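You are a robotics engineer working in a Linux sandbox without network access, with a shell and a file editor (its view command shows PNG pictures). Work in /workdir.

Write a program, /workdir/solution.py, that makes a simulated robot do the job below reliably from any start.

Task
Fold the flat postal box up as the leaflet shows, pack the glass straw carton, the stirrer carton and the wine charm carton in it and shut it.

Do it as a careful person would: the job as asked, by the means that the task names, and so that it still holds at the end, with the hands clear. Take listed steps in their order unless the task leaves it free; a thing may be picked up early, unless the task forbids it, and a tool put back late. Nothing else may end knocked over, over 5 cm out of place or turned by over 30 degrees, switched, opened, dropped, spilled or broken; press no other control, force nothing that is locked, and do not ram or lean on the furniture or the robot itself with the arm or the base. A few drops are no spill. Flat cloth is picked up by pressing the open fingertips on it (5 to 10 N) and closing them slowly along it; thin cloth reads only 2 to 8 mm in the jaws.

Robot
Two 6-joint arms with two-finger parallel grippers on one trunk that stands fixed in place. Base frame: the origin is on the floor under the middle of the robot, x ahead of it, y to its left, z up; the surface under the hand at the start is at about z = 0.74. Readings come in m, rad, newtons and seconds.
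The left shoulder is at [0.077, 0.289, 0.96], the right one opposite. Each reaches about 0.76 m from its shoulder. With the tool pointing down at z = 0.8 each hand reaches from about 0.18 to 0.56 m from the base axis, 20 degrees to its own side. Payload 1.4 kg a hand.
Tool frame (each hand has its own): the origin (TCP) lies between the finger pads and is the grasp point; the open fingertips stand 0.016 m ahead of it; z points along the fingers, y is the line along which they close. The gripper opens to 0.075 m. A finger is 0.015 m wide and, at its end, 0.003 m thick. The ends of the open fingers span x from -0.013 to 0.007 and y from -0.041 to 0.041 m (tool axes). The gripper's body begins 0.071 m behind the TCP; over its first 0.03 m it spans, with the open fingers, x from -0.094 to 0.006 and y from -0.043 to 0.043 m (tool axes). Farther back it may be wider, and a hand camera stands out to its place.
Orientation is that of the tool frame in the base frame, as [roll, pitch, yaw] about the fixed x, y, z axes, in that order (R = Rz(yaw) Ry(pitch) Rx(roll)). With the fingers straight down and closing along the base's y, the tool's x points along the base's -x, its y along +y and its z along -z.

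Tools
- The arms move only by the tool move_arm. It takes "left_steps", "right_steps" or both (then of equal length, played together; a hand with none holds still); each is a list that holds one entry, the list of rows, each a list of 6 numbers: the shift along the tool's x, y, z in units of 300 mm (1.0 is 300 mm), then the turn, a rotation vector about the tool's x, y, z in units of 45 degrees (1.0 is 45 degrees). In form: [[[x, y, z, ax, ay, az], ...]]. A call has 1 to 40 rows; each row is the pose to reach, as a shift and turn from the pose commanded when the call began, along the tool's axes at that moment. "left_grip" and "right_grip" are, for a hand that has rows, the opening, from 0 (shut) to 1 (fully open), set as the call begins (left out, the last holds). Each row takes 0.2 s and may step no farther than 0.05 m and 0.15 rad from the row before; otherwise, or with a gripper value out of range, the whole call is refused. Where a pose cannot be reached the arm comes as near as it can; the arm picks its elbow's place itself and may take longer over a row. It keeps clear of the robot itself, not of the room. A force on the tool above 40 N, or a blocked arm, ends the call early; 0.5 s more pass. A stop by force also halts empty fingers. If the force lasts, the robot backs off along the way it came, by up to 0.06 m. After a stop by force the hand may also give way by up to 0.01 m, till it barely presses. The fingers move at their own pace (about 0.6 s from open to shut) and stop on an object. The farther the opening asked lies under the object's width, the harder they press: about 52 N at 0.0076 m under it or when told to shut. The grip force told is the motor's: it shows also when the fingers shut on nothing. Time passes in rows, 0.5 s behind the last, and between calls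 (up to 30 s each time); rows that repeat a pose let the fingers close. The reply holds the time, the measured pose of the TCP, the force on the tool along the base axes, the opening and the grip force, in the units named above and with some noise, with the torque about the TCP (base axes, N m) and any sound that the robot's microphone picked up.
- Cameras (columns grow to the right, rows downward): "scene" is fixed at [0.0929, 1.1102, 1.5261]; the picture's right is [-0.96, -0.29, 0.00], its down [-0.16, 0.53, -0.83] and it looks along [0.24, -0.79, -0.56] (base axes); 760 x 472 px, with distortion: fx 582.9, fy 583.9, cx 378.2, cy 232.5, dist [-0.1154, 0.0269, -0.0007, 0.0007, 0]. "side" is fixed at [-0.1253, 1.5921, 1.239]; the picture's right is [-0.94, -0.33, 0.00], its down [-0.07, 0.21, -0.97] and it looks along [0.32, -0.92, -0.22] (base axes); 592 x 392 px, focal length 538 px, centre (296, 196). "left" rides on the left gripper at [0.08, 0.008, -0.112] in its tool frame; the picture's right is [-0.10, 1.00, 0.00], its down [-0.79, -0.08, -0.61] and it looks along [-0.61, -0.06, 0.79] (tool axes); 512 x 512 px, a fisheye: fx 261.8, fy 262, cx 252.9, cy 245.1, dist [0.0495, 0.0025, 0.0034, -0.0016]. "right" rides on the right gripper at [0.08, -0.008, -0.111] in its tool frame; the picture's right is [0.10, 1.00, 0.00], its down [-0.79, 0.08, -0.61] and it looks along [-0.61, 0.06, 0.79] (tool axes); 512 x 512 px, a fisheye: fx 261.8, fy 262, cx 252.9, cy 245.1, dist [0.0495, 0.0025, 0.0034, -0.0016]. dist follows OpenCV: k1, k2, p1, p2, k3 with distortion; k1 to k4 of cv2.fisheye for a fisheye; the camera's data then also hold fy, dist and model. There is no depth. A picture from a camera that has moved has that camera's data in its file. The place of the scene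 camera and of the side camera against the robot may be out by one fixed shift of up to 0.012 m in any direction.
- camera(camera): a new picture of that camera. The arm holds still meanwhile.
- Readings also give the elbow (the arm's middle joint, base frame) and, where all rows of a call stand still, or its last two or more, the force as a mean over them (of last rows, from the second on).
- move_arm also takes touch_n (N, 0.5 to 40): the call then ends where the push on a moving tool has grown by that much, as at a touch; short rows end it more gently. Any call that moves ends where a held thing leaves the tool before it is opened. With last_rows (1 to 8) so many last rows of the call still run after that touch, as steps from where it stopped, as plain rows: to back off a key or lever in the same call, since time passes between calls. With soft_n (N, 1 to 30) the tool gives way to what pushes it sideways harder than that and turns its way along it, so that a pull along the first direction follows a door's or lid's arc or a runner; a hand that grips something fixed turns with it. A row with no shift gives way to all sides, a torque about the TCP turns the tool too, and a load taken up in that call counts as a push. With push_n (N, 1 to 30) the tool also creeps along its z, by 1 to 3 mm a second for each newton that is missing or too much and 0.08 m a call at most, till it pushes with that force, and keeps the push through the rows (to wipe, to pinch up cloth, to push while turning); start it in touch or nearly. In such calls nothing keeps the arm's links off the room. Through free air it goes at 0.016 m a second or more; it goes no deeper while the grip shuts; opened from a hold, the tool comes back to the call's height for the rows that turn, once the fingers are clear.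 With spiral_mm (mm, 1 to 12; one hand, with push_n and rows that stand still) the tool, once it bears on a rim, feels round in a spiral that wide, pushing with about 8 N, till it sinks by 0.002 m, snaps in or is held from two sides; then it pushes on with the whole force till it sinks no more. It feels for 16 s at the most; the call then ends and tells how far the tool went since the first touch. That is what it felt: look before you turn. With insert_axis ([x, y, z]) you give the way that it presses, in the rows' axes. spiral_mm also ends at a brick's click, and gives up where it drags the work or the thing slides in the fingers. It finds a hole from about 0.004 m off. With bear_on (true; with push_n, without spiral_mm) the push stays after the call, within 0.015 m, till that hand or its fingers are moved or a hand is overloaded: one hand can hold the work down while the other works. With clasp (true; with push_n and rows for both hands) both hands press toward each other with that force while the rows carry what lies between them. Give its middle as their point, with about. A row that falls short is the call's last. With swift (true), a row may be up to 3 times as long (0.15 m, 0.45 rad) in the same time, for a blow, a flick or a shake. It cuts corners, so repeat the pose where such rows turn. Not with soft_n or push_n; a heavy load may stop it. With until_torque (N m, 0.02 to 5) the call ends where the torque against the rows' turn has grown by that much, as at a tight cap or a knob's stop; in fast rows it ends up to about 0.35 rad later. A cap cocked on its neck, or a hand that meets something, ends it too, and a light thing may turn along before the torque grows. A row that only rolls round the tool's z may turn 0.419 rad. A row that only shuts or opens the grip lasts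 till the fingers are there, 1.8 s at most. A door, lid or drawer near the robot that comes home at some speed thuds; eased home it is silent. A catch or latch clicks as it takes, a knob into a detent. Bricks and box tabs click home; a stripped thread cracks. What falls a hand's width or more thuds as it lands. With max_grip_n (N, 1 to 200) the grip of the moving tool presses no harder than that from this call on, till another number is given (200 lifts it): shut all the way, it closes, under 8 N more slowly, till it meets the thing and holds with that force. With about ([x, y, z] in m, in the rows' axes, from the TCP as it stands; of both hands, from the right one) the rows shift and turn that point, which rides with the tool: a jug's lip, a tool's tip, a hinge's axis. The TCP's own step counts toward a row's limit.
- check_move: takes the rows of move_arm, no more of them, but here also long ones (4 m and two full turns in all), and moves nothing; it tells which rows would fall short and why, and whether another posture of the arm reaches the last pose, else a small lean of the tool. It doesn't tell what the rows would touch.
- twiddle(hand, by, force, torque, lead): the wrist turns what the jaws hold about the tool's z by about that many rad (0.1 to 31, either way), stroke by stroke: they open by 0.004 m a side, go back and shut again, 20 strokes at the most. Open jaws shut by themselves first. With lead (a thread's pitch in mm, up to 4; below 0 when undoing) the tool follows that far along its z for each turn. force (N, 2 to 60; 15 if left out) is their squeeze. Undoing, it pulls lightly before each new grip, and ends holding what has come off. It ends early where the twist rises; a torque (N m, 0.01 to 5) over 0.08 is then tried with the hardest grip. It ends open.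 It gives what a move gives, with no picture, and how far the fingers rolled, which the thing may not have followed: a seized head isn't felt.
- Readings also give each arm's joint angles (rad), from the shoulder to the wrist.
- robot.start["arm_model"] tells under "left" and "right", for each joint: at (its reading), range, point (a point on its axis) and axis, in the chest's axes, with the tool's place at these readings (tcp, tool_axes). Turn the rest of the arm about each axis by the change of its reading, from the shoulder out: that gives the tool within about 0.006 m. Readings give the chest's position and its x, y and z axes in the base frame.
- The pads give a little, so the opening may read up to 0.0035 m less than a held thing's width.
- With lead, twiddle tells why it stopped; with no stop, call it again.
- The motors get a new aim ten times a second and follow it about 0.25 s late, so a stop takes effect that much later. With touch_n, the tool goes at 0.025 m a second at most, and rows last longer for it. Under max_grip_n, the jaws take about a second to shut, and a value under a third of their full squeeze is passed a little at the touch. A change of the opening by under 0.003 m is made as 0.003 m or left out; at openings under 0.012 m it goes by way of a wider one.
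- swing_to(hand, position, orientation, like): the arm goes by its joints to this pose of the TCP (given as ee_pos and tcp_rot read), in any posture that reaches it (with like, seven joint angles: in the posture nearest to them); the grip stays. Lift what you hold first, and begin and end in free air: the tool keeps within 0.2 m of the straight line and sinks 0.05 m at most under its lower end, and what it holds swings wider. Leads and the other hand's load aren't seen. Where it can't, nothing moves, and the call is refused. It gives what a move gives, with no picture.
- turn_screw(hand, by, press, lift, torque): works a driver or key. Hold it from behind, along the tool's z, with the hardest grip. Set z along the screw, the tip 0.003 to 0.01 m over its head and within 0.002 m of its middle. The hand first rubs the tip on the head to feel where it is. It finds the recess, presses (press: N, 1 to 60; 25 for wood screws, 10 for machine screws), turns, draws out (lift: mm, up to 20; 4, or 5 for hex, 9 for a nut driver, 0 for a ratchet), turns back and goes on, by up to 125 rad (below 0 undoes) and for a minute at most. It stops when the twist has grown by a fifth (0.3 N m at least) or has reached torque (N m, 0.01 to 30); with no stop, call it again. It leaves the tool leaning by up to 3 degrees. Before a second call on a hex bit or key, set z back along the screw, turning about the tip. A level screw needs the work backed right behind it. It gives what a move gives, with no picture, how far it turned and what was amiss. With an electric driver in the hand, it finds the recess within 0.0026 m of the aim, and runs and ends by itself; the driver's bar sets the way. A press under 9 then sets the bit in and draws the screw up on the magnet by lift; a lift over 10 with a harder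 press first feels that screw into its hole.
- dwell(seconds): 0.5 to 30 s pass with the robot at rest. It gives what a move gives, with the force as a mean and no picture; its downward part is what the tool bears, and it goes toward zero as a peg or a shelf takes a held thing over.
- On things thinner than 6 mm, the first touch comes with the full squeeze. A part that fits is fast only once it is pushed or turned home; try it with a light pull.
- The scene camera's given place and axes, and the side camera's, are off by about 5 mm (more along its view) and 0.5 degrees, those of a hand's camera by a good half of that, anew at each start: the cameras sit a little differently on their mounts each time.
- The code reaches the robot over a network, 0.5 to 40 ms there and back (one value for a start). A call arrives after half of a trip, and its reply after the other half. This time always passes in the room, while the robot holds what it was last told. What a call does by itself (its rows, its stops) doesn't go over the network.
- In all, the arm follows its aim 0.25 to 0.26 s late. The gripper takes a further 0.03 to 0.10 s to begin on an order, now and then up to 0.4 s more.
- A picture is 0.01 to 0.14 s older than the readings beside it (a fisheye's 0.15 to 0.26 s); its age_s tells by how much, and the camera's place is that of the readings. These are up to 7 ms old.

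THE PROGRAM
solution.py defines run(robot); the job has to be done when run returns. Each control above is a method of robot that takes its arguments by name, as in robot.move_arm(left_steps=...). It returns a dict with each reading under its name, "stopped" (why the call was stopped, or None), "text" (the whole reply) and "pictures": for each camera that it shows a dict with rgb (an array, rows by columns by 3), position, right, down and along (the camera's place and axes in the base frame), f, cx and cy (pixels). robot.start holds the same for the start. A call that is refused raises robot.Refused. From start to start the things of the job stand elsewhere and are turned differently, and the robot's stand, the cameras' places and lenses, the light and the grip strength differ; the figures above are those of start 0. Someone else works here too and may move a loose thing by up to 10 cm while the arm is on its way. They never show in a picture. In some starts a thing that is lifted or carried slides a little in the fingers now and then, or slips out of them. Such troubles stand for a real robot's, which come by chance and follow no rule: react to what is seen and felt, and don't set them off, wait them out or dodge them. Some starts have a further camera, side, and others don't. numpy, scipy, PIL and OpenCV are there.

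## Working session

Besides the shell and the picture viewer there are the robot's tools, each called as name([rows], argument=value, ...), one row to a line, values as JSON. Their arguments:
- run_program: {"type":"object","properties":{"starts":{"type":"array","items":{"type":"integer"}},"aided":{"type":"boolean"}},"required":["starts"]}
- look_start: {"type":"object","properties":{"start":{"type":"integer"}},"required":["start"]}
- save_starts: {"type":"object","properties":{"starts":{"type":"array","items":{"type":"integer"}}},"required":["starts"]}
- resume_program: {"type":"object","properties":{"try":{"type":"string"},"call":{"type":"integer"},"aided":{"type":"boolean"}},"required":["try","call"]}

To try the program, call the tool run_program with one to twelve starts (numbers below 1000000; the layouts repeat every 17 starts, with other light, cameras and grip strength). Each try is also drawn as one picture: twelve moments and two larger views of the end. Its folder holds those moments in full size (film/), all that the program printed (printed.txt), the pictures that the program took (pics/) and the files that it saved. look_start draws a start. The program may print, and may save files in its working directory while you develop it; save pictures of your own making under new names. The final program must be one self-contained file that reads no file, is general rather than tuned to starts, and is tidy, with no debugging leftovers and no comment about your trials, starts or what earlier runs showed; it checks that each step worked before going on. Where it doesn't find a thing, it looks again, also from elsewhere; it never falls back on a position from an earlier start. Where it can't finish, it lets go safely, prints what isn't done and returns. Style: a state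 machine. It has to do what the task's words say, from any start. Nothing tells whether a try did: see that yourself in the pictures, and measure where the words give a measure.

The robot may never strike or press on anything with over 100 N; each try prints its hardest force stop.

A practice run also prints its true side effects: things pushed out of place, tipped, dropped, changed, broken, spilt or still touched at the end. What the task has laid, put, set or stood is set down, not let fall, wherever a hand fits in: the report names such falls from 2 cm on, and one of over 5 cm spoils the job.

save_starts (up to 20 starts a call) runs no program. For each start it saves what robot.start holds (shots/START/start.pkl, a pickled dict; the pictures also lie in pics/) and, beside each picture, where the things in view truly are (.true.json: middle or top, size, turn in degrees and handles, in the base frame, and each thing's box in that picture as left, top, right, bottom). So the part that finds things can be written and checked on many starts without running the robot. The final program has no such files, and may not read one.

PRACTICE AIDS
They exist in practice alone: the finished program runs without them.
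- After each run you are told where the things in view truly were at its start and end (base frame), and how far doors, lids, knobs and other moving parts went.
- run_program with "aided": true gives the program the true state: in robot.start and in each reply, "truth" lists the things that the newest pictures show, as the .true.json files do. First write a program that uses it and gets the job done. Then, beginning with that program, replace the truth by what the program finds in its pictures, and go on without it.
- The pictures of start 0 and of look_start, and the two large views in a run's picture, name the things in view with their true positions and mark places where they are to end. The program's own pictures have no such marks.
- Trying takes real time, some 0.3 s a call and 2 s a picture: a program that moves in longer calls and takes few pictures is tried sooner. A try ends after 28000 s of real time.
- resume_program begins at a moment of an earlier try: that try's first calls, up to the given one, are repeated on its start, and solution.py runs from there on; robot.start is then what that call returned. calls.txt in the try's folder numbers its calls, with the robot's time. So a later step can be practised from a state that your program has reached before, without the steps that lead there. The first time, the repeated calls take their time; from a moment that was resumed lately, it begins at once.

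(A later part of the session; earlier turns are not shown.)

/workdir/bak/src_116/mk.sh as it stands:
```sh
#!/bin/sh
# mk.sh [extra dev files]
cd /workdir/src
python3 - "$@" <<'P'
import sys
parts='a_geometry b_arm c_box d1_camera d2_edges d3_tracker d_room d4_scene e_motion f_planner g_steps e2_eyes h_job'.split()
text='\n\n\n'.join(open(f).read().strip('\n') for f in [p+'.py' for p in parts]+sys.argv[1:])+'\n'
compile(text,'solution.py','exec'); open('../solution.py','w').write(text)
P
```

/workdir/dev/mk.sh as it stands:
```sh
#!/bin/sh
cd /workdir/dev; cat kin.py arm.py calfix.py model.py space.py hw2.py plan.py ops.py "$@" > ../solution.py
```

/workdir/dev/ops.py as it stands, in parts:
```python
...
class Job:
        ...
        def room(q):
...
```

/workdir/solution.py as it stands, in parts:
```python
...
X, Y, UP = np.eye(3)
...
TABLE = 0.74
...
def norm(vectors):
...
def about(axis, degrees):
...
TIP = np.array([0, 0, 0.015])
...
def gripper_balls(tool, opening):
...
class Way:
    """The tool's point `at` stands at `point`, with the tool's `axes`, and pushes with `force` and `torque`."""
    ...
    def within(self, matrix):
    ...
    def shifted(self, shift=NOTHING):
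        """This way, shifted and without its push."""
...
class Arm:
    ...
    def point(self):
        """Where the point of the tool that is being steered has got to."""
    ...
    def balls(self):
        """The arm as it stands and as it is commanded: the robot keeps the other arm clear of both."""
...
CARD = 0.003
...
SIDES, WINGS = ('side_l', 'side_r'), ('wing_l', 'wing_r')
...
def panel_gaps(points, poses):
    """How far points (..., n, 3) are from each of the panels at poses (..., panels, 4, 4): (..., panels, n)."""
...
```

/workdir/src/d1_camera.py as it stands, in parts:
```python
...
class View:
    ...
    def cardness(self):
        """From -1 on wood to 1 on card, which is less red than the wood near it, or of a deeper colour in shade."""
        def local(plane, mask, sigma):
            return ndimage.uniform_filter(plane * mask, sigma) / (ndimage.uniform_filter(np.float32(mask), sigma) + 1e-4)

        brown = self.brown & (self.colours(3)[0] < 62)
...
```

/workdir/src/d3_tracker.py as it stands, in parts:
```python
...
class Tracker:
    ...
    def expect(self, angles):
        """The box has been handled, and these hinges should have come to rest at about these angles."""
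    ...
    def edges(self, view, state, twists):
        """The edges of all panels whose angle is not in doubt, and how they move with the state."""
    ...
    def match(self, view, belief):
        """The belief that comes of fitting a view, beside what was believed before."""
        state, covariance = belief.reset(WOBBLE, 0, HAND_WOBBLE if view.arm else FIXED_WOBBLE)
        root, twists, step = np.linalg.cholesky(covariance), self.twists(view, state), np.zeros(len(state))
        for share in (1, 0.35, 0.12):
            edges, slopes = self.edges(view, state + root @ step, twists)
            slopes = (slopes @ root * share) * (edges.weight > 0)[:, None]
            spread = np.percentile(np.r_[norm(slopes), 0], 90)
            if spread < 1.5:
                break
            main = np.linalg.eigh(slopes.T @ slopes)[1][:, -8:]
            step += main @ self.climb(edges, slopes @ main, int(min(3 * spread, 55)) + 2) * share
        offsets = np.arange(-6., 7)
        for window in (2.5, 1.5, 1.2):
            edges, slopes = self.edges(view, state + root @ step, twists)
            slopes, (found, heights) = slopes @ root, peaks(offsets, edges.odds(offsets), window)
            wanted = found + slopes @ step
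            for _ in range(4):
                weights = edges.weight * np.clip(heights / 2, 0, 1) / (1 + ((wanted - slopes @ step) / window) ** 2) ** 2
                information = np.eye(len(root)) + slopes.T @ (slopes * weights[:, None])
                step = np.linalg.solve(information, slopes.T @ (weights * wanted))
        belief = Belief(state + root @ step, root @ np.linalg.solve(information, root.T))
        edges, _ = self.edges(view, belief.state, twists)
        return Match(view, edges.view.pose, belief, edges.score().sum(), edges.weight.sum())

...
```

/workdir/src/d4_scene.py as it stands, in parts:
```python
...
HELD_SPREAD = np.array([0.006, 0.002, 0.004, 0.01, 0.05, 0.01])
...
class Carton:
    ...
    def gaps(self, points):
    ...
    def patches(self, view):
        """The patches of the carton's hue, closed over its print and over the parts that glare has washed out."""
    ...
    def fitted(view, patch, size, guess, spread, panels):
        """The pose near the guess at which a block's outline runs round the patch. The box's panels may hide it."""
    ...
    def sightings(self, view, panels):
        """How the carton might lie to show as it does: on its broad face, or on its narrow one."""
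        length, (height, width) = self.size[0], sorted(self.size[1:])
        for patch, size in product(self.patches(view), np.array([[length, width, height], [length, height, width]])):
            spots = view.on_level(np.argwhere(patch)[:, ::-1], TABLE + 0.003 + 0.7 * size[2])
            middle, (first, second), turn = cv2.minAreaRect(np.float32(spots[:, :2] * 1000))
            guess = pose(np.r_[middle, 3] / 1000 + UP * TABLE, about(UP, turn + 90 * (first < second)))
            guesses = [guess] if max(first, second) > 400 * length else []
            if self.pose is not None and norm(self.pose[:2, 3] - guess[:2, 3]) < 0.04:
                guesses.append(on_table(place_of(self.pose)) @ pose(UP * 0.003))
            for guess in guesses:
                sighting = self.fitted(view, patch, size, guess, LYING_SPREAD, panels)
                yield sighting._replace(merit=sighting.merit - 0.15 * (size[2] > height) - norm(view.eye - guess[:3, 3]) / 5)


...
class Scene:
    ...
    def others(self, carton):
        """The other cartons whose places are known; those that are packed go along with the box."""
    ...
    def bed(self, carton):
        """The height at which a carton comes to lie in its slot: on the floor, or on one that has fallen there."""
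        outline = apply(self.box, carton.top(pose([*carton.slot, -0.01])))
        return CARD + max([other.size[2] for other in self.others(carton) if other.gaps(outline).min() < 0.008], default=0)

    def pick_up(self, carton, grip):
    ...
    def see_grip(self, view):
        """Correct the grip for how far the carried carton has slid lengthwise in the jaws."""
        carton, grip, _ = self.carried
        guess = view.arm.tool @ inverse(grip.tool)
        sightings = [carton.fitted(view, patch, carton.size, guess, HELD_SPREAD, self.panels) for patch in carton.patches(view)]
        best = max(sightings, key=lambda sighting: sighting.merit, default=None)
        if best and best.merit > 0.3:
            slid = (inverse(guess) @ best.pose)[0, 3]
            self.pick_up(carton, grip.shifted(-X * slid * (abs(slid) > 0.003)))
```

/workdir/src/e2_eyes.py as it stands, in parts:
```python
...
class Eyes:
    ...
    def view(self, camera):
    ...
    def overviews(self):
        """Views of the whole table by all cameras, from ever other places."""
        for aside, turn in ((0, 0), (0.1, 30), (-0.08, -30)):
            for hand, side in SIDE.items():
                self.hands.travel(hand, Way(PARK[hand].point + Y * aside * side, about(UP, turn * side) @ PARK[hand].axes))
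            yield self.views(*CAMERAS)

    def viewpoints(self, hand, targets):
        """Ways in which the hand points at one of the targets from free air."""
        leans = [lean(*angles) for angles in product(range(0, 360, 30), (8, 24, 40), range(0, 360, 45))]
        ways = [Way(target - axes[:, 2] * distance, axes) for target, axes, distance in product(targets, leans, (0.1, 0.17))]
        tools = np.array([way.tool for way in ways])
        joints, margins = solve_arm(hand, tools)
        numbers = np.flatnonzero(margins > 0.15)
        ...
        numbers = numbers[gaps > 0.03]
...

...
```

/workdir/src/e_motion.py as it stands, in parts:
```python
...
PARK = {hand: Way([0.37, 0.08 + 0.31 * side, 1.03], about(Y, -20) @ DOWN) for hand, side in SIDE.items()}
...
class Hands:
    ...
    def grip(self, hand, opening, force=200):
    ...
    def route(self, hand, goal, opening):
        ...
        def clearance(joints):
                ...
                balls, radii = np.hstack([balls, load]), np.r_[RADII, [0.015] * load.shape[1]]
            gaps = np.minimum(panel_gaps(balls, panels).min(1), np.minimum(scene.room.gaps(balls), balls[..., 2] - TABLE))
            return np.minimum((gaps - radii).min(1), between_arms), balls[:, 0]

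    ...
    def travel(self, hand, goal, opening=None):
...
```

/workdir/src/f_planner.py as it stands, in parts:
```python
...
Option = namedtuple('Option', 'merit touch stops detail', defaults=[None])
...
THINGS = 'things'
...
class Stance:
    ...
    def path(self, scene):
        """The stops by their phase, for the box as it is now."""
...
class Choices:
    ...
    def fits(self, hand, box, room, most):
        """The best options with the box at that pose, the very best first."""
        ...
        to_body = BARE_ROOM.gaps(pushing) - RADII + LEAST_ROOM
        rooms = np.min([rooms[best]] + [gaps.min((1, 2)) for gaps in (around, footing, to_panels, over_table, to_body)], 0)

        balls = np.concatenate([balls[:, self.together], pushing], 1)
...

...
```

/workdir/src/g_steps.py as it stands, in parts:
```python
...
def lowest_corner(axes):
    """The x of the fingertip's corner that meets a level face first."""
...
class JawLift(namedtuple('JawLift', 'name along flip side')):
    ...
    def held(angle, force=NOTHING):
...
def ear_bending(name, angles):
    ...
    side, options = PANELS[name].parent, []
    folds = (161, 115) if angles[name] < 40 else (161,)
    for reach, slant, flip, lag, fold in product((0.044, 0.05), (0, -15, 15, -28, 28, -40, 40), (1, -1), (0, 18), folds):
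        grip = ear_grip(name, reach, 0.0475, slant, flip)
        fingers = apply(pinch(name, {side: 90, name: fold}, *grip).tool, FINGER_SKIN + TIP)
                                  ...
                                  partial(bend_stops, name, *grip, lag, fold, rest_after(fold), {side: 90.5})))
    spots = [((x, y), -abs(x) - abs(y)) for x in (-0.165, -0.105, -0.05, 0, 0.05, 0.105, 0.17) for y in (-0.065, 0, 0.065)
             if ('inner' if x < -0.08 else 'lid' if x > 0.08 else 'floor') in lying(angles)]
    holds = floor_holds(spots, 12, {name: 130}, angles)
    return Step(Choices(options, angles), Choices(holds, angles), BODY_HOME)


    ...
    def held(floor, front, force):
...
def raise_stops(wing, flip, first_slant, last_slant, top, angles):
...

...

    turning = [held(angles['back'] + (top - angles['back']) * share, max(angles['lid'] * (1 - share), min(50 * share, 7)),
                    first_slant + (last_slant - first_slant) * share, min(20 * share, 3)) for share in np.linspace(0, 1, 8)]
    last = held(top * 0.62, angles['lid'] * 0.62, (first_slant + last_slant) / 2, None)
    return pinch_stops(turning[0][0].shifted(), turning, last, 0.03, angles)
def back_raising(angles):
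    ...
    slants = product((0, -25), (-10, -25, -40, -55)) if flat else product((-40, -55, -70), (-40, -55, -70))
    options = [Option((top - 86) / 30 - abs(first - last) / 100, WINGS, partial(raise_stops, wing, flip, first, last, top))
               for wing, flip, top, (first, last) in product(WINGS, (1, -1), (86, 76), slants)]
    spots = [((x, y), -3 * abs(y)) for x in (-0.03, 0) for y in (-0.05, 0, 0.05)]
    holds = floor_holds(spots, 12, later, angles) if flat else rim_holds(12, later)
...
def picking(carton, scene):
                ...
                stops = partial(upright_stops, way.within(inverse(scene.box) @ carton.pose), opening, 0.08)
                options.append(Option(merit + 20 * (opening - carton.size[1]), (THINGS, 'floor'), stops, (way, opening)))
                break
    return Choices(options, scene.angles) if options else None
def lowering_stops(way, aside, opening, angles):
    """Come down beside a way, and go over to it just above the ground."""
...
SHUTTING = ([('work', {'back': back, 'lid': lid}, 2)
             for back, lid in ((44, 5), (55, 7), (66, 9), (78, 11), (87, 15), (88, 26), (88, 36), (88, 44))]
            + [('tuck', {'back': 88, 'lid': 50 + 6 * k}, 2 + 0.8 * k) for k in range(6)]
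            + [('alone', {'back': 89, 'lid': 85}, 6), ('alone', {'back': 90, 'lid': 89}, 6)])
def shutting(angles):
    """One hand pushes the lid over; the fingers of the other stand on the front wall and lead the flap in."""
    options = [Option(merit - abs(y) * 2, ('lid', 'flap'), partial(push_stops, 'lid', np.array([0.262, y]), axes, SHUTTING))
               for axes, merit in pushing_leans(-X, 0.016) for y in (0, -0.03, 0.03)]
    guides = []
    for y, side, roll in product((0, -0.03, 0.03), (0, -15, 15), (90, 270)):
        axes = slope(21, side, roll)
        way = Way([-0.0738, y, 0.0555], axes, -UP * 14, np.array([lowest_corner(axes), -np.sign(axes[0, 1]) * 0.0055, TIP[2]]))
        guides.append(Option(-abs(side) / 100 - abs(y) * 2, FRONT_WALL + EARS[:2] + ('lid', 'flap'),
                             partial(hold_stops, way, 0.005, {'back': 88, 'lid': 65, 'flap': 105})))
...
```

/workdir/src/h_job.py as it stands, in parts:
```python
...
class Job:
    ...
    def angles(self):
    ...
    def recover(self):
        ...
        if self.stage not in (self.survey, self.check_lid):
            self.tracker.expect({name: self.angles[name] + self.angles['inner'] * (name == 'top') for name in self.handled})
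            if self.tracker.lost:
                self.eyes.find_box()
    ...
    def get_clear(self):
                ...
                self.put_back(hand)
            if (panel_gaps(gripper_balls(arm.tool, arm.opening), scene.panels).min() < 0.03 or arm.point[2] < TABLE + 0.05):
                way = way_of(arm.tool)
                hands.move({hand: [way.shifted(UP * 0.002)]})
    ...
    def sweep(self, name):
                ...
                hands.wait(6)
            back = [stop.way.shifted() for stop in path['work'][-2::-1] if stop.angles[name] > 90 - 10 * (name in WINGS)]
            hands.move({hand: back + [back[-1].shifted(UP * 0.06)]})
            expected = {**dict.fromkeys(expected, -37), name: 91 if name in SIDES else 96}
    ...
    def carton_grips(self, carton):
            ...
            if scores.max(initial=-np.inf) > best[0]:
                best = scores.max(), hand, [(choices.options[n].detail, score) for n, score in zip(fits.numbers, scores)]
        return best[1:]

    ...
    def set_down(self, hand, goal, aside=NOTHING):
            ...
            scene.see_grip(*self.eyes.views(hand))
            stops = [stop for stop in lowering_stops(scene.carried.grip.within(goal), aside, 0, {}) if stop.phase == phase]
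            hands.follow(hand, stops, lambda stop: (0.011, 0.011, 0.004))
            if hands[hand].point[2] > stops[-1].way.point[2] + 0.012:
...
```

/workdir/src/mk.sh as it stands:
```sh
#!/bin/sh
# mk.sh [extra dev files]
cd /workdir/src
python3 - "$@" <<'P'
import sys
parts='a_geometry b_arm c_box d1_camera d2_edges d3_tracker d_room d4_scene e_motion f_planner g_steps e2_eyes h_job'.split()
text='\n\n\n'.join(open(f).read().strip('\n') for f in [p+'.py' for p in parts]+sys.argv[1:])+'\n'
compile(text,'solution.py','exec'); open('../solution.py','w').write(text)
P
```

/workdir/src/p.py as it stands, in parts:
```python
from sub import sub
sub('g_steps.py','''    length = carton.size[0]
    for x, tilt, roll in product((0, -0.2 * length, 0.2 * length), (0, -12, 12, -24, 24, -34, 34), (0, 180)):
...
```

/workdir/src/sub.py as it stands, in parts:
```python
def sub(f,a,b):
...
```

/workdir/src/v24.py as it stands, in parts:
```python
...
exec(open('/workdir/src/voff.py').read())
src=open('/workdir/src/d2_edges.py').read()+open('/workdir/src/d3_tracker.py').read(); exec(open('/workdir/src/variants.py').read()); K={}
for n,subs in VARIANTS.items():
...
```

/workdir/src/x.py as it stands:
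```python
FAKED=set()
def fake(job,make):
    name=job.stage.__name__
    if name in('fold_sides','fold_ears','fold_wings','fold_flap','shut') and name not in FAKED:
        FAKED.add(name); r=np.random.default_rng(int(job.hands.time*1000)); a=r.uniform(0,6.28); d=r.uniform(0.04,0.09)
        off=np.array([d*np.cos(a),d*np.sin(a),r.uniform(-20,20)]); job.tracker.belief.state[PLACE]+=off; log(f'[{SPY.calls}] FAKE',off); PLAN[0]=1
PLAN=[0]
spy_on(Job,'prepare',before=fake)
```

```bash
cd /workdir/src; python3 - <<'E'
from sub import sub
sub('d1_camera.py','''        def local(plane, mask, sigma):
            return ndimage.uniform_filter(plane * mask, sigma) / (ndimage.uniform_filter(np.float32(mask), sigma) + 1e-4)
''','''        def local(plane, mask, size):
            return ndimage.uniform_filter(plane * mask, size) / (ndimage.uniform_filter(np.float32(mask), size) + 1e-4)
''')
sub('d3_tracker.py','''                weights = edges.weight * np.clip(heights / 2, 0, 1) / (1 + ((wanted - slopes @ step) / window) ** 2) ** 2
''','''                misses = (wanted - slopes @ step) / window
                weights = edges.weight * np.clip(heights / 2, 0, 1) / (1 + misses ** 2) ** 2
''')
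sub('d4_scene.py','''                yield sighting._replace(merit=sighting.merit - 0.15 * (size[2] > height) - norm(view.eye - guess[:3, 3]) / 5)
''','''                doubt = 0.15 * (size[2] > height) + norm(view.eye - guess[:3, 3]) / 5
                yield sighting._replace(merit=sighting.merit - doubt)
''')
sub('d4_scene.py','''        return CARD + max([other.size[2] for other in self.others(carton) if other.gaps(outline).min() < 0.008], default=0)
''','''        below = [other for other in self.others(carton) if other.gaps(outline).min() < 0.008]
        return CARD + max([other.size[2] for other in below], default=0)
''')
sub('d4_scene.py','''        sightings = [carton.fitted(view, patch, carton.size, guess, HELD_SPREAD, self.panels) for patch in carton.patches(view)]
''','''        sightings = [carton.fitted(view, patch, carton.size, guess, HELD_SPREAD, self.panels)
                     for patch in carton.patches(view)]
''')
sub('e_motion.py','''            gaps = np.minimum(panel_gaps(balls, panels).min(1), np.minimum(scene.room.gaps(balls), balls[..., 2] - TABLE))
''','''            gaps = np.min([panel_gaps(balls, panels).min(1), scene.room.gaps(balls), balls[..., 2] - TABLE], 0)
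''')
sub('f_planner.py','''        rooms = np.min([rooms[best]] + [gaps.min((1, 2)) for gaps in (around, footing, to_panels, over_table, to_body)], 0)
''','''        all_gaps = around, footing, to_panels, over_table, to_body
        rooms = np.min([rooms[best]] + [gaps.min((1, 2)) for gaps in all_gaps], 0)
''')
sub('g_steps.py','''    folds = (161, 115) if angles[name] < 40 else (161,)
    for reach, slant, flip, lag, fold in product((0.044, 0.05), (0, -15, 15, -28, 28, -40, 40), (1, -1), (0, 18), folds):
''','''    slants, folds = (0, -15, 15, -28, 28, -40, 40), (161, 115) if angles[name] < 40 else (161,)
    for reach, slant, flip, lag, fold in product((0.044, 0.05), slants, (1, -1), (0, 18), folds):
''')
sub('g_steps.py','''    spots = [((x, y), -abs(x) - abs(y)) for x in (-0.165, -0.105, -0.05, 0, 0.05, 0.105, 0.17) for y in (-0.065, 0, 0.065)
''','''    spots = [((x, y), -abs(x) - abs(y))
             for x in (-0.165, -0.105, -0.05, 0, 0.05, 0.105, 0.17) for y in (-0.065, 0, 0.065)
''')
sub('g_steps.py','''    turning = [held(angles['back'] + (top - angles['back']) * share, max(angles['lid'] * (1 - share), min(50 * share, 7)),
                    first_slant + (last_slant - first_slant) * share, min(20 * share, 3)) for share in np.linspace(0, 1, 8)]
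''','''    turning = [held(back=angles['back'] + (top - angles['back']) * share,
                    lid=max(angles['lid'] * (1 - share), min(50 * share, 7)),
                    slant=first_slant + (last_slant - first_slant) * share,
                    push=min(20 * share, 3)) for share in np.linspace(0, 1, 8)]
''')
sub('g_steps.py','''    options = [Option((top - 86) / 30 - abs(first - last) / 100, WINGS, partial(raise_stops, wing, flip, first, last, top))
''','''    options = [Option((top - 86) / 30 - abs(first - last) / 100, WINGS,
                      partial(raise_stops, wing, flip, first, last, top))
''')
sub('g_steps.py','''                options.append(Option(merit + 20 * (opening - carton.size[1]), (THINGS, 'floor'), stops, (way, opening)))
''','''                leeway = opening - carton.size[1]
                options.append(Option(merit + 20 * leeway, (THINGS, 'floor'), stops, (way, opening)))
''')
sub('g_steps.py','''    options = [Option(merit - abs(y) * 2, ('lid', 'flap'), partial(push_stops, 'lid', np.array([0.262, y]), axes, SHUTTING))
''','''    options = [Option(merit - abs(y) * 2, ('lid', 'flap'),
                      partial(push_stops, 'lid', np.array([0.262, y]), axes, SHUTTING))
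''')
sub('g_steps.py','''        way = Way([-0.0738, y, 0.0555], axes, -UP * 14, np.array([lowest_corner(axes), -np.sign(axes[0, 1]) * 0.0055, TIP[2]]))
''','''        corner = np.array([lowest_corner(axes), -np.sign(axes[0, 1]) * 0.0055, TIP[2]])
        way = Way([-0.0738, y, 0.0555], axes, -UP * 14, corner)
''')
sub('e2_eyes.py','''                self.hands.travel(hand, Way(PARK[hand].point + Y * aside * side, about(UP, turn * side) @ PARK[hand].axes))
''','''                way = Way(PARK[hand].point + Y * aside * side, about(UP, turn * side) @ PARK[hand].axes)
                self.hands.travel(hand, way)
''')
sub('e2_eyes.py','''        ways = [Way(target - axes[:, 2] * distance, axes) for target, axes, distance in product(targets, leans, (0.1, 0.17))]
''','''        ways = [Way(target - axes[:, 2] * distance, axes)
                for target, axes, distance in product(targets, leans, (0.1, 0.17))]
''')
sub('h_job.py','''            self.tracker.expect({name: self.angles[name] + self.angles['inner'] * (name == 'top') for name in self.handled})
''','''            angles = {**self.angles, 'top': self.angles['top'] + self.angles['inner']}
            self.tracker.expect({name: angles[name] for name in self.handled})
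''')
sub('h_job.py','''            if (panel_gaps(gripper_balls(arm.tool, arm.opening), scene.panels).min() < 0.03 or arm.point[2] < TABLE + 0.05):
''','''            to_card = panel_gaps(gripper_balls(arm.tool, arm.opening), scene.panels).min()
            if to_card < 0.03 or arm.point[2] < TABLE + 0.05:
''')
sub('h_job.py','''            back = [stop.way.shifted() for stop in path['work'][-2::-1] if stop.angles[name] > 90 - 10 * (name in WINGS)]
''','''            free_at = 90 if name in SIDES else 80
            back = [stop.way.shifted() for stop in path['work'][-2::-1] if stop.angles[name] > free_at]
''')
sub('h_job.py','''                best = scores.max(), hand, [(choices.options[n].detail, score) for n, score in zip(fits.numbers, scores)]
''','''                grips = [choices.options[number].detail for number in fits.numbers]
                best = scores.max(), hand, list(zip(grips, scores))
''')
sub('h_job.py','''            stops = [stop for stop in lowering_stops(scene.carried.grip.within(goal), aside, 0, {}) if stop.phase == phase]
''','''            stops = lowering_stops(scene.carried.grip.within(goal), aside, 0, {})
            stops = [stop for stop in stops if stop.phase == phase]
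''')
E
./mk.sh; awk 'length>120' ../solution.py; ./mk.sh truth.py aid.py x.py
```

```text
(no output)
```

run_program(starts=[43,44,45,46], aided=true)

```text
start 43: the program ran to its end; ended at 2029 s after 1153 calls; force stops 0; side effects: none; picture: runs/117_start43/film.png
truly, at the start (base frame, m): flat postal box middle [0.425, 0.163, 0.741], turned -11.0 degrees; glass straw carton middle [0.324, -0.163, 0.753], turned 88.0 degrees; flat postal box inside top [0.425, 0.164, 0.743], turned -11.0 degrees; stirrer carton middle [0.399, -0.17, 0.753], turned 85.0 degrees; wine charm carton middle [0.472, -0.176, 0.754], turned 82.0 degrees; white order tray middle [0.399, -0.17, 0.746], turned 85.0 degrees; flat postal box inner wall middle [0.393, 0.003, 0.741], turned to 0.0 degrees (shut 90.0, open 0.0); flat postal box left side middle [0.299, 0.187, 0.741], turned to 0.0 degrees (shut 90.0, open 0.0); flat postal box left front ear middle [0.279, 0.086, 0.741], turned to -0.0 degrees (shut 90.0, open 0.0); flat postal box wall top middle [0.399, 0.032, 0.741], turned to -0.0 degrees (shut 90.0, open 0.0); flat postal box front wall middle [0.405, 0.061, 0.741], turned to -0.0 degrees (shut 90.0, open 0.0); flat postal box left back ear middle [0.318, 0.288, 0.741], turned to 0.0 degrees (shut 90.0, open 0.0); flat postal box back wall middle [0.444, 0.264, 0.741], turned to -0.0 degrees (shut 90.0, open 0.0); flat postal box right front ear middle [0.531, 0.037, 0.741], turned to -0.0 degrees (shut 90.0, open 0.0); flat postal box left lid wing middle [0.349, 0.386, 0.741], turned to 0.0 degrees (shut 90.0, open 0.0); flat postal box right side middle [0.55, 0.138, 0.741], turned to 0.0 degrees (shut 90.0, open 0.0)
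truly, at the end (base frame, m): flat postal box middle [0.357, 0.128, 0.741], turned -8.0 degrees; glass straw carton middle [0.361, 0.137, 0.752], turned 80.0 degrees; flat postal box inside top [0.358, 0.129, 0.743], turned -8.0 degrees; stirrer carton middle [0.407, 0.125, 0.752], turned 81.0 degrees; wine charm carton middle [0.304, 0.142, 0.753], turned 82.0 degrees; white order tray middle [0.399, -0.17, 0.746], turned 85.0 degrees; flat postal box back wall middle [0.369, 0.204, 0.768], turned to 87.9 degrees (shut 90.0, open 0.0); flat postal box left back ear middle [0.297, 0.21, 0.768], turned to 91.1 degrees (shut 90.0, open 0.0); flat postal box right back ear middle [0.44, 0.189, 0.768], turned to 90.8 degrees (shut 90.0, open 0.0); flat postal box lid middle [0.358, 0.135, 0.791], turned to 94.7 degrees (shut 90.0, open 0.0); flat postal box wall top middle [0.347, 0.055, 0.795], turned to 86.7 degrees (shut 90.0, open 0.0); flat postal box left lid wing middle [0.264, 0.146, 0.771], turned to 96.2 degrees (shut 90.0, open 0.0); flat postal box left side middle [0.257, 0.143, 0.768], turned to 90.2 degrees (shut 90.0, open 0.0); flat postal box right front ear middle [0.418, 0.044, 0.768], turned to 89.6 degrees (shut 90.0, open 0.0); flat postal box front wall middle [0.346, 0.052, 0.768], turned to 89.5 degrees (shut 90.0, open 0.0); flat postal box right lid wing middle [0.451, 0.118, 0.771], turned to 97.7 degrees (shut 90.0, open 0.0)
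truly, parts that move: flat postal box inner wall turns from 90 (shut) to 0 (open) degrees: 0 at the start, 0 to 109.4 on the way, 92.5 at the end; flat postal box left side turns from 90 (shut) to 0 (open) degrees: 0 at the start, 0 to 149.2 on the way, 90.2 at the end; flat postal box left front ear turns from 90 (shut) to 0 (open) degrees: -0 at the start, -32.3 to 160.4 on the way, 89.6 at the end; flat postal box wall top turns from 90 (shut) to 0 (open) degrees: -0 at the start, -0.2 to 98.5 on the way, 86.7 at the end; flat postal box front wall turns from 90 (shut) to 0 (open) degrees: -0 at the start, -4.8 to 90.6 on the way, 89.5 at the end; flat postal box left back ear turns from 90 (shut) to 0 (open) degrees: 0 at the start, -32.7 to 161.6 on the way, 91.1 at the end; flat postal box back wall turns from 90 (shut) to 0 (open) degrees: -0 at the start, -1.5 to 88.6 on the way, 87.9 at the end; flat postal box right front ear turns from 90 (shut) to 0 (open) degrees: -0 at the start, -73.9 to 160.8 on the way, 89.6 at the end

start 44: the program ran to its end; ended at 1840 s after 1040 calls; force stops 0; side effects: none; picture: runs/117_start44/film.png
truly, at the start (base frame, m): flat postal box middle [0.483, 0.18, 0.741], turned -27.0 degrees; glass straw carton middle [0.515, -0.295, 0.753], turned -166.0 degrees; flat postal box inside top [0.484, 0.182, 0.743], turned -27.0 degrees; stirrer carton middle [0.501, -0.221, 0.753], turned -169.0 degrees; wine charm carton middle [0.487, -0.149, 0.754], turned -172.0 degrees; white order tray middle [0.501, -0.221, 0.746], turned -169.0 degrees; flat postal box left front ear middle [0.322, 0.149, 0.741], turned to -0.0 degrees (shut 90.0, open 0.0); flat postal box inner wall middle [0.408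, 0.036, 0.741], turned to 0.0 degrees (shut 90.0, open 0.0); flat postal box wall top middle [0.421, 0.062, 0.741], turned to -0.0 degrees (shut 90.0, open 0.0); flat postal box front wall middle [0.435, 0.089, 0.741], turned to -0.0 degrees (shut 90.0, open 0.0); flat postal box left side middle [0.369, 0.24, 0.741], turned to 0.0 degrees (shut 90.0, open 0.0); flat postal box right front ear middle [0.549, 0.03, 0.741], turned to -0.0 degrees (shut 90.0, open 0.0); flat postal box left back ear middle [0.417, 0.33, 0.741], turned to 0.0 degrees (shut 90.0, open 0.0); flat postal box back wall middle [0.53, 0.272, 0.741], turned to -0.0 degrees (shut 90.0, open 0.0); flat postal box right side middle [0.597, 0.121, 0.741], turned to 0.0 degrees (shut 90.0, open 0.0)
truly, at the end (base frame, m): flat postal box middle [0.435, 0.095, 0.741], turned -8.0 degrees; glass straw carton middle [0.435, 0.102, 0.752], turned -98.0 degrees; flat postal box inside top [0.436, 0.097, 0.743], turned -8.0 degrees; stirrer carton middle [0.482, 0.095, 0.752], turned -99.0 degrees; wine charm carton middle [0.38, 0.109, 0.753], turned -98.0 degrees; white order tray middle [0.501, -0.221, 0.746], turned -169.0 degrees; flat postal box left back ear middle [0.374, 0.177, 0.768], turned to 91.3 degrees (shut 90.0, open 0.0); flat postal box back wall middle [0.446, 0.172, 0.768], turned to 87.8 degrees (shut 90.0, open 0.0); flat postal box wall top middle [0.425, 0.022, 0.795], turned to 87.3 degrees (shut 90.0, open 0.0); flat postal box front wall middle [0.425, 0.019, 0.768], turned to 89.5 degrees (shut 90.0, open 0.0); flat postal box inner wall middle [0.426, 0.026, 0.769], turned to 91.9 degrees (shut 90.0, open 0.0); flat postal box left front ear middle [0.354, 0.032, 0.768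], turned to 89.6 degrees (shut 90.0, open 0.0); flat postal box lid flap middle [0.426, 0.03, 0.769], turned to 86.5 degrees (shut 90.0, open 0.0); flat postal box lid middle [0.436, 0.102, 0.793], turned to 93.4 degrees (shut 90.0, open 0.0); flat postal box left lid wing middle [0.342, 0.112, 0.773], turned to 97.0 degrees (shut 90.0, open 0.0); flat postal box right back ear middle [0.517, 0.157, 0.768], turned to 91.7 degrees (shut 90.0, open 0.0)
truly, parts that move: flat postal box left front ear turns from 90 (shut) to 0 (open) degrees: -0 at the start, -44.2 to 160.6 on the way, 89.6 at the end; flat postal box inner wall turns from 90 (shut) to 0 (open) degrees: 0 at the start, 0 to 109.3 on the way, 91.9 at the end; flat postal box wall top turns from 90 (shut) to 0 (open) degrees: -0 at the start, -0.3 to 98.5 on the way, 87.3 at the end; flat postal box front wall turns from 90 (shut) to 0 (open) degrees: -0 at the start, -1.8 to 90.6 on the way, 89.5 at the end; flat postal box left side turns from 90 (shut) to 0 (open) degrees: 0 at the start, 0 to 152.2 on the way, 89.8 at the end; flat postal box right front ear turns from 90 (shut) to 0 (open) degrees: -0 at the start, -76.1 to 160.6 on the way, 89.6 at the end; flat postal box left back ear turns from 90 (shut) to 0 (open) degrees: 0 at the start, -44.5 to 160.7 on the way, 91.3 at the end; flat postal box back wall turns from 90 (shut) to 0 (open) degrees: -0 at the start, -1.5 to 89.2 on the way, 87.8 at the end

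start 45: the program ran to its end; ended at 1940 s after 1080 calls; force stops 0; side effects: none; picture: runs/117_start45/film.png
truly, at the start (base frame, m): flat postal box middle [0.409, 0.198, 0.741], turned 41.0 degrees; glass straw carton middle [0.498, -0.191, 0.753], turned -110.0 degrees; flat postal box inside top [0.408, 0.199, 0.743], turned 41.0 degrees; stirrer carton middle [0.429, -0.162, 0.753], turned -113.0 degrees; wine charm carton middle [0.362, -0.134, 0.754], turned -116.0 degrees; flat postal box left side middle [0.312, 0.114, 0.741], turned to 0.0 degrees (shut 90.0, open 0.0); flat postal box left back ear middle [0.245, 0.192, 0.741], turned to 0.0 degrees (shut 90.0, open 0.0); flat postal box left front ear middle [0.38, 0.037, 0.741], turned to -0.0 degrees (shut 90.0, open 0.0); flat postal box back wall middle [0.342, 0.276, 0.741], turned to -0.0 degrees (shut 90.0, open 0.0); flat postal box front wall middle [0.477, 0.12, 0.741], turned to -0.0 degrees (shut 90.0, open 0.0); flat postal box left lid wing middle [0.187, 0.276, 0.741], turned to 0.0 degrees (shut 90.0, open 0.0); flat postal box wall top middle [0.497, 0.097, 0.741], turned to -0.0 degrees (shut 90.0, open 0.0); flat postal box lid middle [0.278, 0.35, 0.741], turned to -0.0 degrees (shut 90.0, open 0.0); flat postal box inner wall middle [0.516, 0.075, 0.741], turned to 0.0 degrees (shut 90.0, open 0.0); flat postal box right side middle [0.506, 0.282, 0.741], turned to 0.0 degrees (shut 90.0, open 0.0); flat postal box right back ear middle [0.439, 0.359, 0.741], turned to 0.0 degrees (shut 90.0, open 0.0)
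truly, at the end (base frame, m): flat postal box middle [0.353, 0.126, 0.741], turned -8.0 degrees; glass straw carton middle [0.353, 0.135, 0.752], turned -99.0 degrees; flat postal box inside top [0.353, 0.128, 0.743], turned -8.0 degrees; stirrer carton middle [0.4, 0.124, 0.752], turned -98.0 degrees; wine charm carton middle [0.3, 0.141, 0.753], turned -98.0 degrees; white order tray middle [0.429, -0.162, 0.746], turned -113.0 degrees; flat postal box back wall middle [0.363, 0.203, 0.768], turned to 87.9 degrees (shut 90.0, open 0.0); flat postal box left back ear middle [0.291, 0.208, 0.768], turned to 90.8 degrees (shut 90.0, open 0.0); flat postal box right back ear middle [0.434, 0.188, 0.767], turned to 91.3 degrees (shut 90.0, open 0.0); flat postal box lid middle [0.354, 0.133, 0.791], turned to 94.7 degrees (shut 90.0, open 0.0); flat postal box wall top middle [0.342, 0.053, 0.795], turned to 86.2 degrees (shut 90.0, open 0.0); flat postal box left lid wing middle [0.26, 0.144, 0.771], turned to 97.7 degrees (shut 90.0, open 0.0); flat postal box right front ear middle [0.414, 0.044, 0.767], turned to 89.6 degrees (shut 90.0, open 0.0); flat postal box left side middle [0.252, 0.14, 0.768], turned to 89.8 degrees (shut 90.0, open 0.0); flat postal box front wall middle [0.342, 0.05, 0.768], turned to 89.5 degrees (shut 90.0, open 0.0); flat postal box inner wall middle [0.343, 0.057, 0.769], turned to 93.0 degrees (shut 90.0, open 0.0)
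truly, parts that move: flat postal box left side turns from 90 (shut) to 0 (open) degrees: 0 at the start, 0 to 156.2 on the way, 89.8 at the end; flat postal box left back ear turns from 90 (shut) to 0 (open) degrees: 0 at the start, -62.8 to 160.7 on the way, 90.8 at the end; flat postal box left front ear turns from 90 (shut) to 0 (open) degrees: -0 at the start, -62.9 to 159.4 on the way, 89.6 at the end; flat postal box back wall turns from 90 (shut) to 0 (open) degrees: -0 at the start, -1.6 to 88.1 on the way, 87.9 at the end; flat postal box front wall turns from 90 (shut) to 0 (open) degrees: -0 at the start, -2.8 to 90.6 on the way, 89.5 at the end; flat postal box left lid wing turns from 90 (shut) to 0 (open) degrees: 0 at the start, 0 to 166.2 on the way, 97.7 at the end; flat postal box wall top turns from 90 (shut) to 0 (open) degrees: -0 at the start, -0.2 to 98.9 on the way, 86.2 at the end; flat postal box lid turns from 90 (shut) to 0 (open) degrees: -0 at the start, -1 to 94.8 on the way, 94.7 at the end

start 46: the program ran to its end; ended at 1769 s after 981 calls; force stops 0; side effects: none; picture: runs/117_start46/film.png
truly, at the start (base frame, m): flat postal box middle [0.435, 0.164, 0.741], turned -25.0 degrees; glass straw carton middle [0.494, -0.162, 0.753], turned -45.0 degrees; flat postal box inside top [0.436, 0.165, 0.743], turned -25.0 degrees; stirrer carton middle [0.439, -0.212, 0.753], turned -48.0 degrees; wine charm carton middle [0.385, -0.261, 0.754], turned -51.0 degrees; flat postal box left front ear middle [0.276, 0.125, 0.741], turned to -0.0 degrees (shut 90.0, open 0.0); flat postal box inner wall middle [0.366, 0.017, 0.741], turned to 0.0 degrees (shut 90.0, open 0.0); flat postal box wall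 top middle [0.379, 0.043, 0.741], turned to -0.0 degrees (shut 90.0, open 0.0); flat postal box front wall middle [0.392, 0.07, 0.741], turned to -0.0 degrees (shut 90.0, open 0.0); white order tray middle [0.439, -0.212, 0.746], turned -48.0 degrees; flat postal box left side middle [0.319, 0.218, 0.741], turned to 0.0 degrees (shut 90.0, open 0.0); flat postal box right front ear middle [0.508, 0.017, 0.741], turned to -0.0 degrees (shut 90.0, open 0.0); flat postal box left back ear middle [0.363, 0.311, 0.741], turned to 0.0 degrees (shut 90.0, open 0.0); flat postal box right side middle [0.552, 0.109, 0.741], turned to 0.0 degrees (shut 90.0, open 0.0); flat postal box back wall middle [0.479, 0.257, 0.741], turned to -0.0 degrees (shut 90.0, open 0.0); flat postal box right back ear middle [0.595, 0.202, 0.741], turned to 0.0 degrees (shut 90.0, open 0.0)
truly, at the end (base frame, m): flat postal box middle [0.411, 0.168, 0.741], turned -10.0 degrees; glass straw carton middle [0.413, 0.178, 0.752], turned 80.0 degrees; flat postal box inside top [0.411, 0.17, 0.743], turned -10.0 degrees; stirrer carton middle [0.459, 0.165, 0.752], turned 79.0 degrees; wine charm carton middle [0.359, 0.184, 0.753], turned 80.0 degrees; flat postal box left back ear middle [0.352, 0.252, 0.768], turned to 92.1 degrees (shut 90.0, open 0.0); white order tray middle [0.439, -0.212, 0.746], turned -48.0 degrees; flat postal box back wall middle [0.424, 0.244, 0.768], turned to 88.0 degrees (shut 90.0, open 0.0); flat postal box lid middle [0.412, 0.175, 0.791], turned to 94.4 degrees (shut 90.0, open 0.0); flat postal box left lid wing middle [0.318, 0.189, 0.771], turned to 95.4 degrees (shut 90.0, open 0.0); flat postal box left side middle [0.311, 0.186, 0.768], turned to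 89.8 degrees (shut 90.0, open 0.0); flat postal box wall top middle [0.398, 0.096, 0.795], turned to 87.3 degrees (shut 90.0, open 0.0); flat postal box right side middle [0.51, 0.15, 0.768], turned to 91.0 degrees (shut 90.0, open 0.0); flat postal box left front ear middle [0.327, 0.108, 0.768], turned to 89.6 degrees (shut 90.0, open 0.0); flat postal box lid flap middle [0.399, 0.104, 0.766], turned to 85.4 degrees (shut 90.0, open 0.0); flat postal box inner wall middle [0.398, 0.099, 0.769], turned to 91.9 degrees (shut 90.0, open 0.0)
truly, parts that move: flat postal box left front ear turns from 90 (shut) to 0 (open) degrees: -0 at the start, -53.6 to 159.9 on the way, 89.6 at the end; flat postal box inner wall turns from 90 (shut) to 0 (open) degrees: 0 at the start, 0 to 106 on the way, 91.9 at the end; flat postal box wall top turns from 90 (shut) to 0 (open) degrees: -0 at the start, -0.2 to 98.6 on the way, 87.3 at the end; flat postal box front wall turns from 90 (shut) to 0 (open) degrees: -0 at the start, -1.3 to 90.6 on the way, 89.5 at the end; flat postal box left side turns from 90 (shut) to 0 (open) degrees: 0 at the start, 0 to 154.9 on the way, 89.8 at the end; flat postal box right front ear turns from 90 (shut) to 0 (open) degrees: -0 at the start, -74.1 to 161 on the way, 89.6 at the end; flat postal box left back ear turns from 90 (shut) to 0 (open) degrees: 0 at the start, -54 to 160.7 on the way, 92.1 at the end; flat postal box right side turns from 90 (shut) to 0 (open) degrees: 0 at the start, 0 to 159.7 on the way, 91 at the end
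```

```bash
cd /workdir/runs; for d in 117*; do echo $d; grep -E "FAKE|!!|search|does not fit|^end|sees into" $d/log.txt | cut -c1-150; done; cd ../src; cat odd.py
```

```text
117_start43
   [8] search True s0.9 l0.9 r0.7 err -8 -2 -0.5
[40] FAKE [-0.027 -0.044 12.605]
   [44] view 13 left does not fit
   [47] search True s1.0 l1.0 r0.7 err -4 -2 -0.3
  !! [47] In state fold_sides: the box has been moved.
[358] FAKE [ 0.055 -0.017 -7.565]
   [363] view 54 left does not fit
   [366] search True r1.0 s0.8 l0.7 err -3 -3 -0.2
  !! [366] In state fold_ears: the box has been moved.
[682] FAKE [ 0.03  -0.037  5.178]
   [685] view 102 left does not fit
   [688] search True r1.3 s0.8 l0.8 err -4 -1 -0.2
  !! [688] In state fold_wings: the box has been moved.
[959] FAKE [-0.04  -0.032 12.599]
  !! [963] In state fold_flap: the box has been moved.
[1095] FAKE [0.055 0.011 9.655]
  !! [1099] In state shut: the box has been moved.
   [1145] sees into box False 
end [1153] t=2028 cpu=121 inner=92 side_l=90 ear_lf=90 top=87 front=90 ear_lb=91 back=88 ear_rf=90 wing_l=96 side_r=90 lid=95 flap=85 wing_r=98 ear_rb
117_start44
   [8] search True s0.8 l0.7 r0.6 err -1 4 0.4
[40] FAKE [-0.019 -0.046 -3.736]
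  !! [43] In state fold_sides: the box has been moved.
[291] FAKE [-0.048 -0.05   4.871]
   [295] view 44 left does not fit
   [298] search True r0.9 l1.0 s0.7 err -2 2 0.3
  !! [298] In state fold_ears: the box has been moved.
[589] FAKE [ 0.052 -0.028  4.889]
  !! [593] In state fold_wings: the box has been moved.
[846] FAKE [  0.003   0.052 -15.105]
  !! [851] In state fold_flap: the box has been moved.
[983] FAKE [ 0.033 -0.083 17.063]
  !! [987] In state shut: the box has been moved.
   [1032] sees into box False 
end [1040] t=1840 cpu=101 ear_lf=90 inner=92 top=87 front=90 side_l=90 ear_rf=90 ear_lb=91 back=88 side_r=91 wing_l=97 lid=93 flap=86 ear_rb=92 wing_r
117_start45
   [8] search True s0.8 r0.6 l0.6 err 5 -4 -0.1
[41] FAKE [  0.05    0.064 -18.159]
   [44] view 13 left does not fit
   [47] search True s0.8 l1.0 r0.7 err 6 -4 -0.1
  !! [47] In state fold_sides: the box has been moved.
   [95] view 22 left does not fit
   [98] search True l1.1 l0.6 s0.8 l0.4 r0.3 err 8 -4 0.0
   [120] view 27 left does not fit
   [123] search True l1.2 l0.6 s0.8 l0.3 err 10 -4 0.1
   [189] view 36 left does not fit
   [192] search True l0.9 l0.8 s0.9 r0.6 l0.4 err 6 -4 -0.0
[339] FAKE [ -0.043   0.028 -13.689]
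  !! [344] In state fold_ears: the box has been moved.
[619] FAKE [-0.043 -0.078 -1.913]
   [623] view 97 left does not fit
   [626] search True r1.0 s0.8 l0.5 err 7 -4 -0.1
  !! [626] In state fold_wings: the box has been moved.
[878] FAKE [  0.071   0.034 -13.547]
   [883] view 133 left does not fit
   [886] search True r1.3 l0.8 s0.4 err 7 -3 -0.3
  !! [886] In state fold_flap: the box has been moved.
[1024] FAKE [ -0.036   0.062 -14.407]
  !! [1028] In state shut: the box has been moved.
   [1072] sees into box False 
end [1080] t=1940 cpu=157 side_l=90 ear_lb=91 ear_lf=90 back=88 front=90 wing_l=98 top=86 lid=95 inner=93 side_r=91 ear_rb=91 wing_r=97 flap=85 ear_rf
117_start46
   [8] search True s0.8 r0.9 l0.5 err -4 3 -0.0
[40] FAKE [ -0.033  -0.039 -14.666]
   [43] view 13 left does not fit
   [46] search True r0.8 l0.9 s0.8 err -2 4 0.3
  !! [46] In state fold_sides: the box has been moved.
[297] FAKE [-0.039  0.033  2.455]
  !! [302] In state fold_ears: the box has been moved.
[564] FAKE [ -0.033   0.041 -18.189]
  !! [568] In state fold_wings: the box has been moved.
[801] FAKE [-0.054 -0.001 -6.515]
   [806] view 117 left does not fit
   [809] search True r1.2 s0.8 l0.8 err -3 3 0.6
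  !! [809] In state fold_flap: the box has been moved.
[923] FAKE [-0.045  0.    19.944]
  !! [927] In state shut: the box has been moved.
   [970] sees into box False 
end [981] t=1769 cpu=105 ear_lf=90 inner=92 top=87 front=90 side_l=90 ear_rf=90 ear_lb=92 side_r=91 back=88 ear_rb=93 wing_l=95 lid=94 flap=85 wing_r=
# odd.py run.. : only the unusual lines of the logs, and counts
import sys,re,glob,subprocess
for run in sys.argv[1:]:
  for d in sorted(glob.glob(f'/workdir/runs/{run}*')):
    name=d.split('/')[-1]
    L=subprocess.run(['python3','/workdir/src/lg.py',name],capture_output=True,text=True).stdout.splitlines()
    cnt=lambda s:sum(s in l for l in L)
    print('##',name,'lifts',*[cnt('lifting '+n) for n in('side_l','side_r','wing_l','wing_r')],'folds',cnt('] folding'),'ears',cnt('bending ear'),'slides',cnt('sliding'),'roll',cnt('rolling'),cnt('clamping'),cnt('seating the'),'back',cnt('raising'),'flap',cnt('bending flap'),'shut',cnt('] shutting'),'|',L[-1][:24],re.findall(r'(?:back|lid|flap|wing_.)=\d+',L[-1]))
    for l in L[1:]:
        if re.search(r'!!|not fit|search|slipped|False|does not show|reach|leant|Trace|Error',l): print('  ',l[:230])
```

```bash
cd /workdir/src; python3 lg.py 117_start45 0 340 | cut -c1-190; cat voff.py | head -45
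```

```text
[8] search True s0.8 r0.6 l0.6 err 5 -4 -0.1 [41] calibrate True 13 r1.0 r1.0 r1.0 l0.9 l0.9 l0.9 s0.8 r0.8 l0.8 r0.8 l0.7 r0.6 l0.6 err 3 -4 -0.1
[41] lifting side_l
[41] FAKE [ 0.05 0.064 -18.159] [44] view 13 left does not fit [47] search True s0.8 l1.0 r0.7 err 6 -4 -0.1
!! [47] In state fold_sides: the box has been moved.
[50] lifting side_l plan 2.0 l at [ 0.46 0.26 112.66] plan 2.0 l at [ 0.42 0.19 130.76] -> ^27 | side_l 10/10 q0.7 err 6 -4 0.2
[72] lifting side_l [95] view 22 left does not fit [98] search True l1.1 l0.6 s0.8 l0.4 r0.3 err 8 -4 0.0 plan 2.0 l at [ 0.41 0.19 131.02] -> ^35 | side_l 13/14 | err 8 -4 0.0
[98] lifting side_l [120] view 27 left does not fit [123] search True l1.2 l0.6 s0.8 l0.3 err 10 -4 0.1 plan 2.0 l at [ 0.42 0.19 131.03] -> ^44 | side_l 19/20 | err 10 -4 0.1
[123] folding side_l plan 1.7 r at [ 0.42 0.19 131.01] -> ^156 ^0 ^0 | side_l 92/92 ear_lf -32/-33 ear_lb -34/-33 q0.7 err 7 -4 -0.2
[172] lifting side_r
[172] sliding the box [189] view 36 left does not fit [192] search True l0.9 l0.8 s0.9 r0.6 l0.4 err 6 -4 -0.0 -> ^92 | side_l 90/92 | err 6 -4 -0.0 plan 2.0 l at [ 0.39 0.18 42.7 ] -> ^27 |
[214] lifting side_r plan 2.0 l at [ 0.39 0.18 42.66] -> ^34 | side_r 13/14 q0.7 err 7 -3 -0.1
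[236] lifting side_r plan 2.0 l at [ 0.39 0.18 42.61] -> ^42 | side_r 19/20 q0.7 err 7 -3 -0.1
[259] folding side_r slipped 284 plan 1.8 r at [ 0.39 0.18 42.75] -> ^100 ^0 ^0 | side_r 48/49 ear_rf 0/0 ear_rb 2/0 q0.8 err 7 -4 0.1
[292] folding side_r plan 1.8 r at [ 0.39 0.18 42.88] -> ^160 ^0 ^0 | side_r 90/92 ear_rf -38/-38 ear_rb -38/-38 q0.6 err 7 -4 0.0
[339] bending ear_lf
[339] FAKE [ -0.043 0.028 -13.689]
[339] sliding the box
import pickle,sys,time,glob
for _f in 'a_geometry b_arm c_box d_room d1_camera d2_edges d3_tracker d4_scene truth'.split(): exec(open(f'/workdir/src/{_f}.py').read())
exec(open('/workdir/dev/calfix.py').read())
np.set_printoptions(precision=3,suppress=True,linewidth=200)
def events(run): return pickle.load(open(f'/workdir/runs/{run}/events.pkl','rb'))
def sees(run): return [e for e in events(run) if e[0]=='see']
def rgb_of(e): return np.ascontiguousarray(cv2.imdecode(e[2]['rgb'],1)[...,::-1])
def arm_of(e,h):
    a=object.__new__(Arm); vars(a).update(e[3]['arms'][h]); return a
def true_cam(e):
    c=Camera(e[2]); a=arm_of(e,e[1]); c.pose=a.tool@nudge(a.faults[12:])@inverse(a.reading)@c.pose; return c
def truth_of(e):
    T=e[3]['seen']; return on_table(true_place(T)),{**{n:0 for n in HINGES},**true_angles(T)}
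def grid(T,cols,name='a'):
    T=list(T)
    while len(T)%cols: T.append(T[0]*0)
    cv2.imwrite(f'/workdir/v/{name}.png',np.vstack([np.hstack(T[i:i+cols]) for i in range(0,len(T),cols)]))
def wire(im,cam,box,angles,k=2,col=(255,255,0),zs=(CARD/2,)):
    for p,M in zip(PANELS.values(),box@panel_poses(angles)):
        for a,b in zip(p.outline,np.roll(p.outline,-1,0)):
            L=np.linspace(a,b,int(norm(b-a)/0.006)+2)
            for z in zs:
                for u in cam.project(apply(M,np.c_[L,np.full(len(L),z)])): cv2.circle(im,tuple(np.int32((u*k+(k-1)/2)*16)),12,col,-1,cv2.LINE_AA,4)
    return im
def big(e,k=2): return cv2.resize(cv2.imdecode(e[2]['rgb'],1),None,fx=k,fy=k,interpolation=cv2.INTER_CUBIC)
def view_of(e): return View(e[1],{**e[2],'rgb':rgb_of(e)},{h:arm_of(e,h) for h in SIDE})
def tinted(v):
    im=np.uint8(np.clip(np.exp(v.shade)[...,None].repeat(3,2)-4,0,255))[...,::-1].copy(); im[~v.open]=im[~v.open]//2+np.uint8([0,0,110]); m=v.open&~v.brown; im[m]=im[m]//2+np.uint8([120,0,0]); return im

def shot(n):
    st=pickle.load(open(f'/workdir/shots/{n}/start.pkl','rb')); T={}
    import json
    for f in glob.glob(f'/workdir/shots/{n}/pics/*.true.json'):
        j=json.load(open(f)); T.update({t['name']:t for t in (j if isinstance(j,list) else j['things'])})
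    return st,T
def drawn(v,edges,odds,k=2):
    im=cv2.resize(np.uint8(np.clip(np.exp(v.shade)[...,None].repeat(3,2)-4,0,255))[...,::-1],None,fx=k,fy=k,interpolation=cv2.INTER_CUBIC)
    for p,o in zip(edges.pixel,odds):
        if o: cv2.circle(im,tuple(np.int32((p*k+(k-1)/2)*16)),26,(0,255,0) if o>0.7 else (0,255,255) if o>-0.3 else (0,0,255),-1,cv2.LINE_AA,4)
    return im
```

```bash
cd /workdir/src; cp -r ../src ../bak/src_117; ./mk.sh truth.py aid.py
```

```text
(no output)
```

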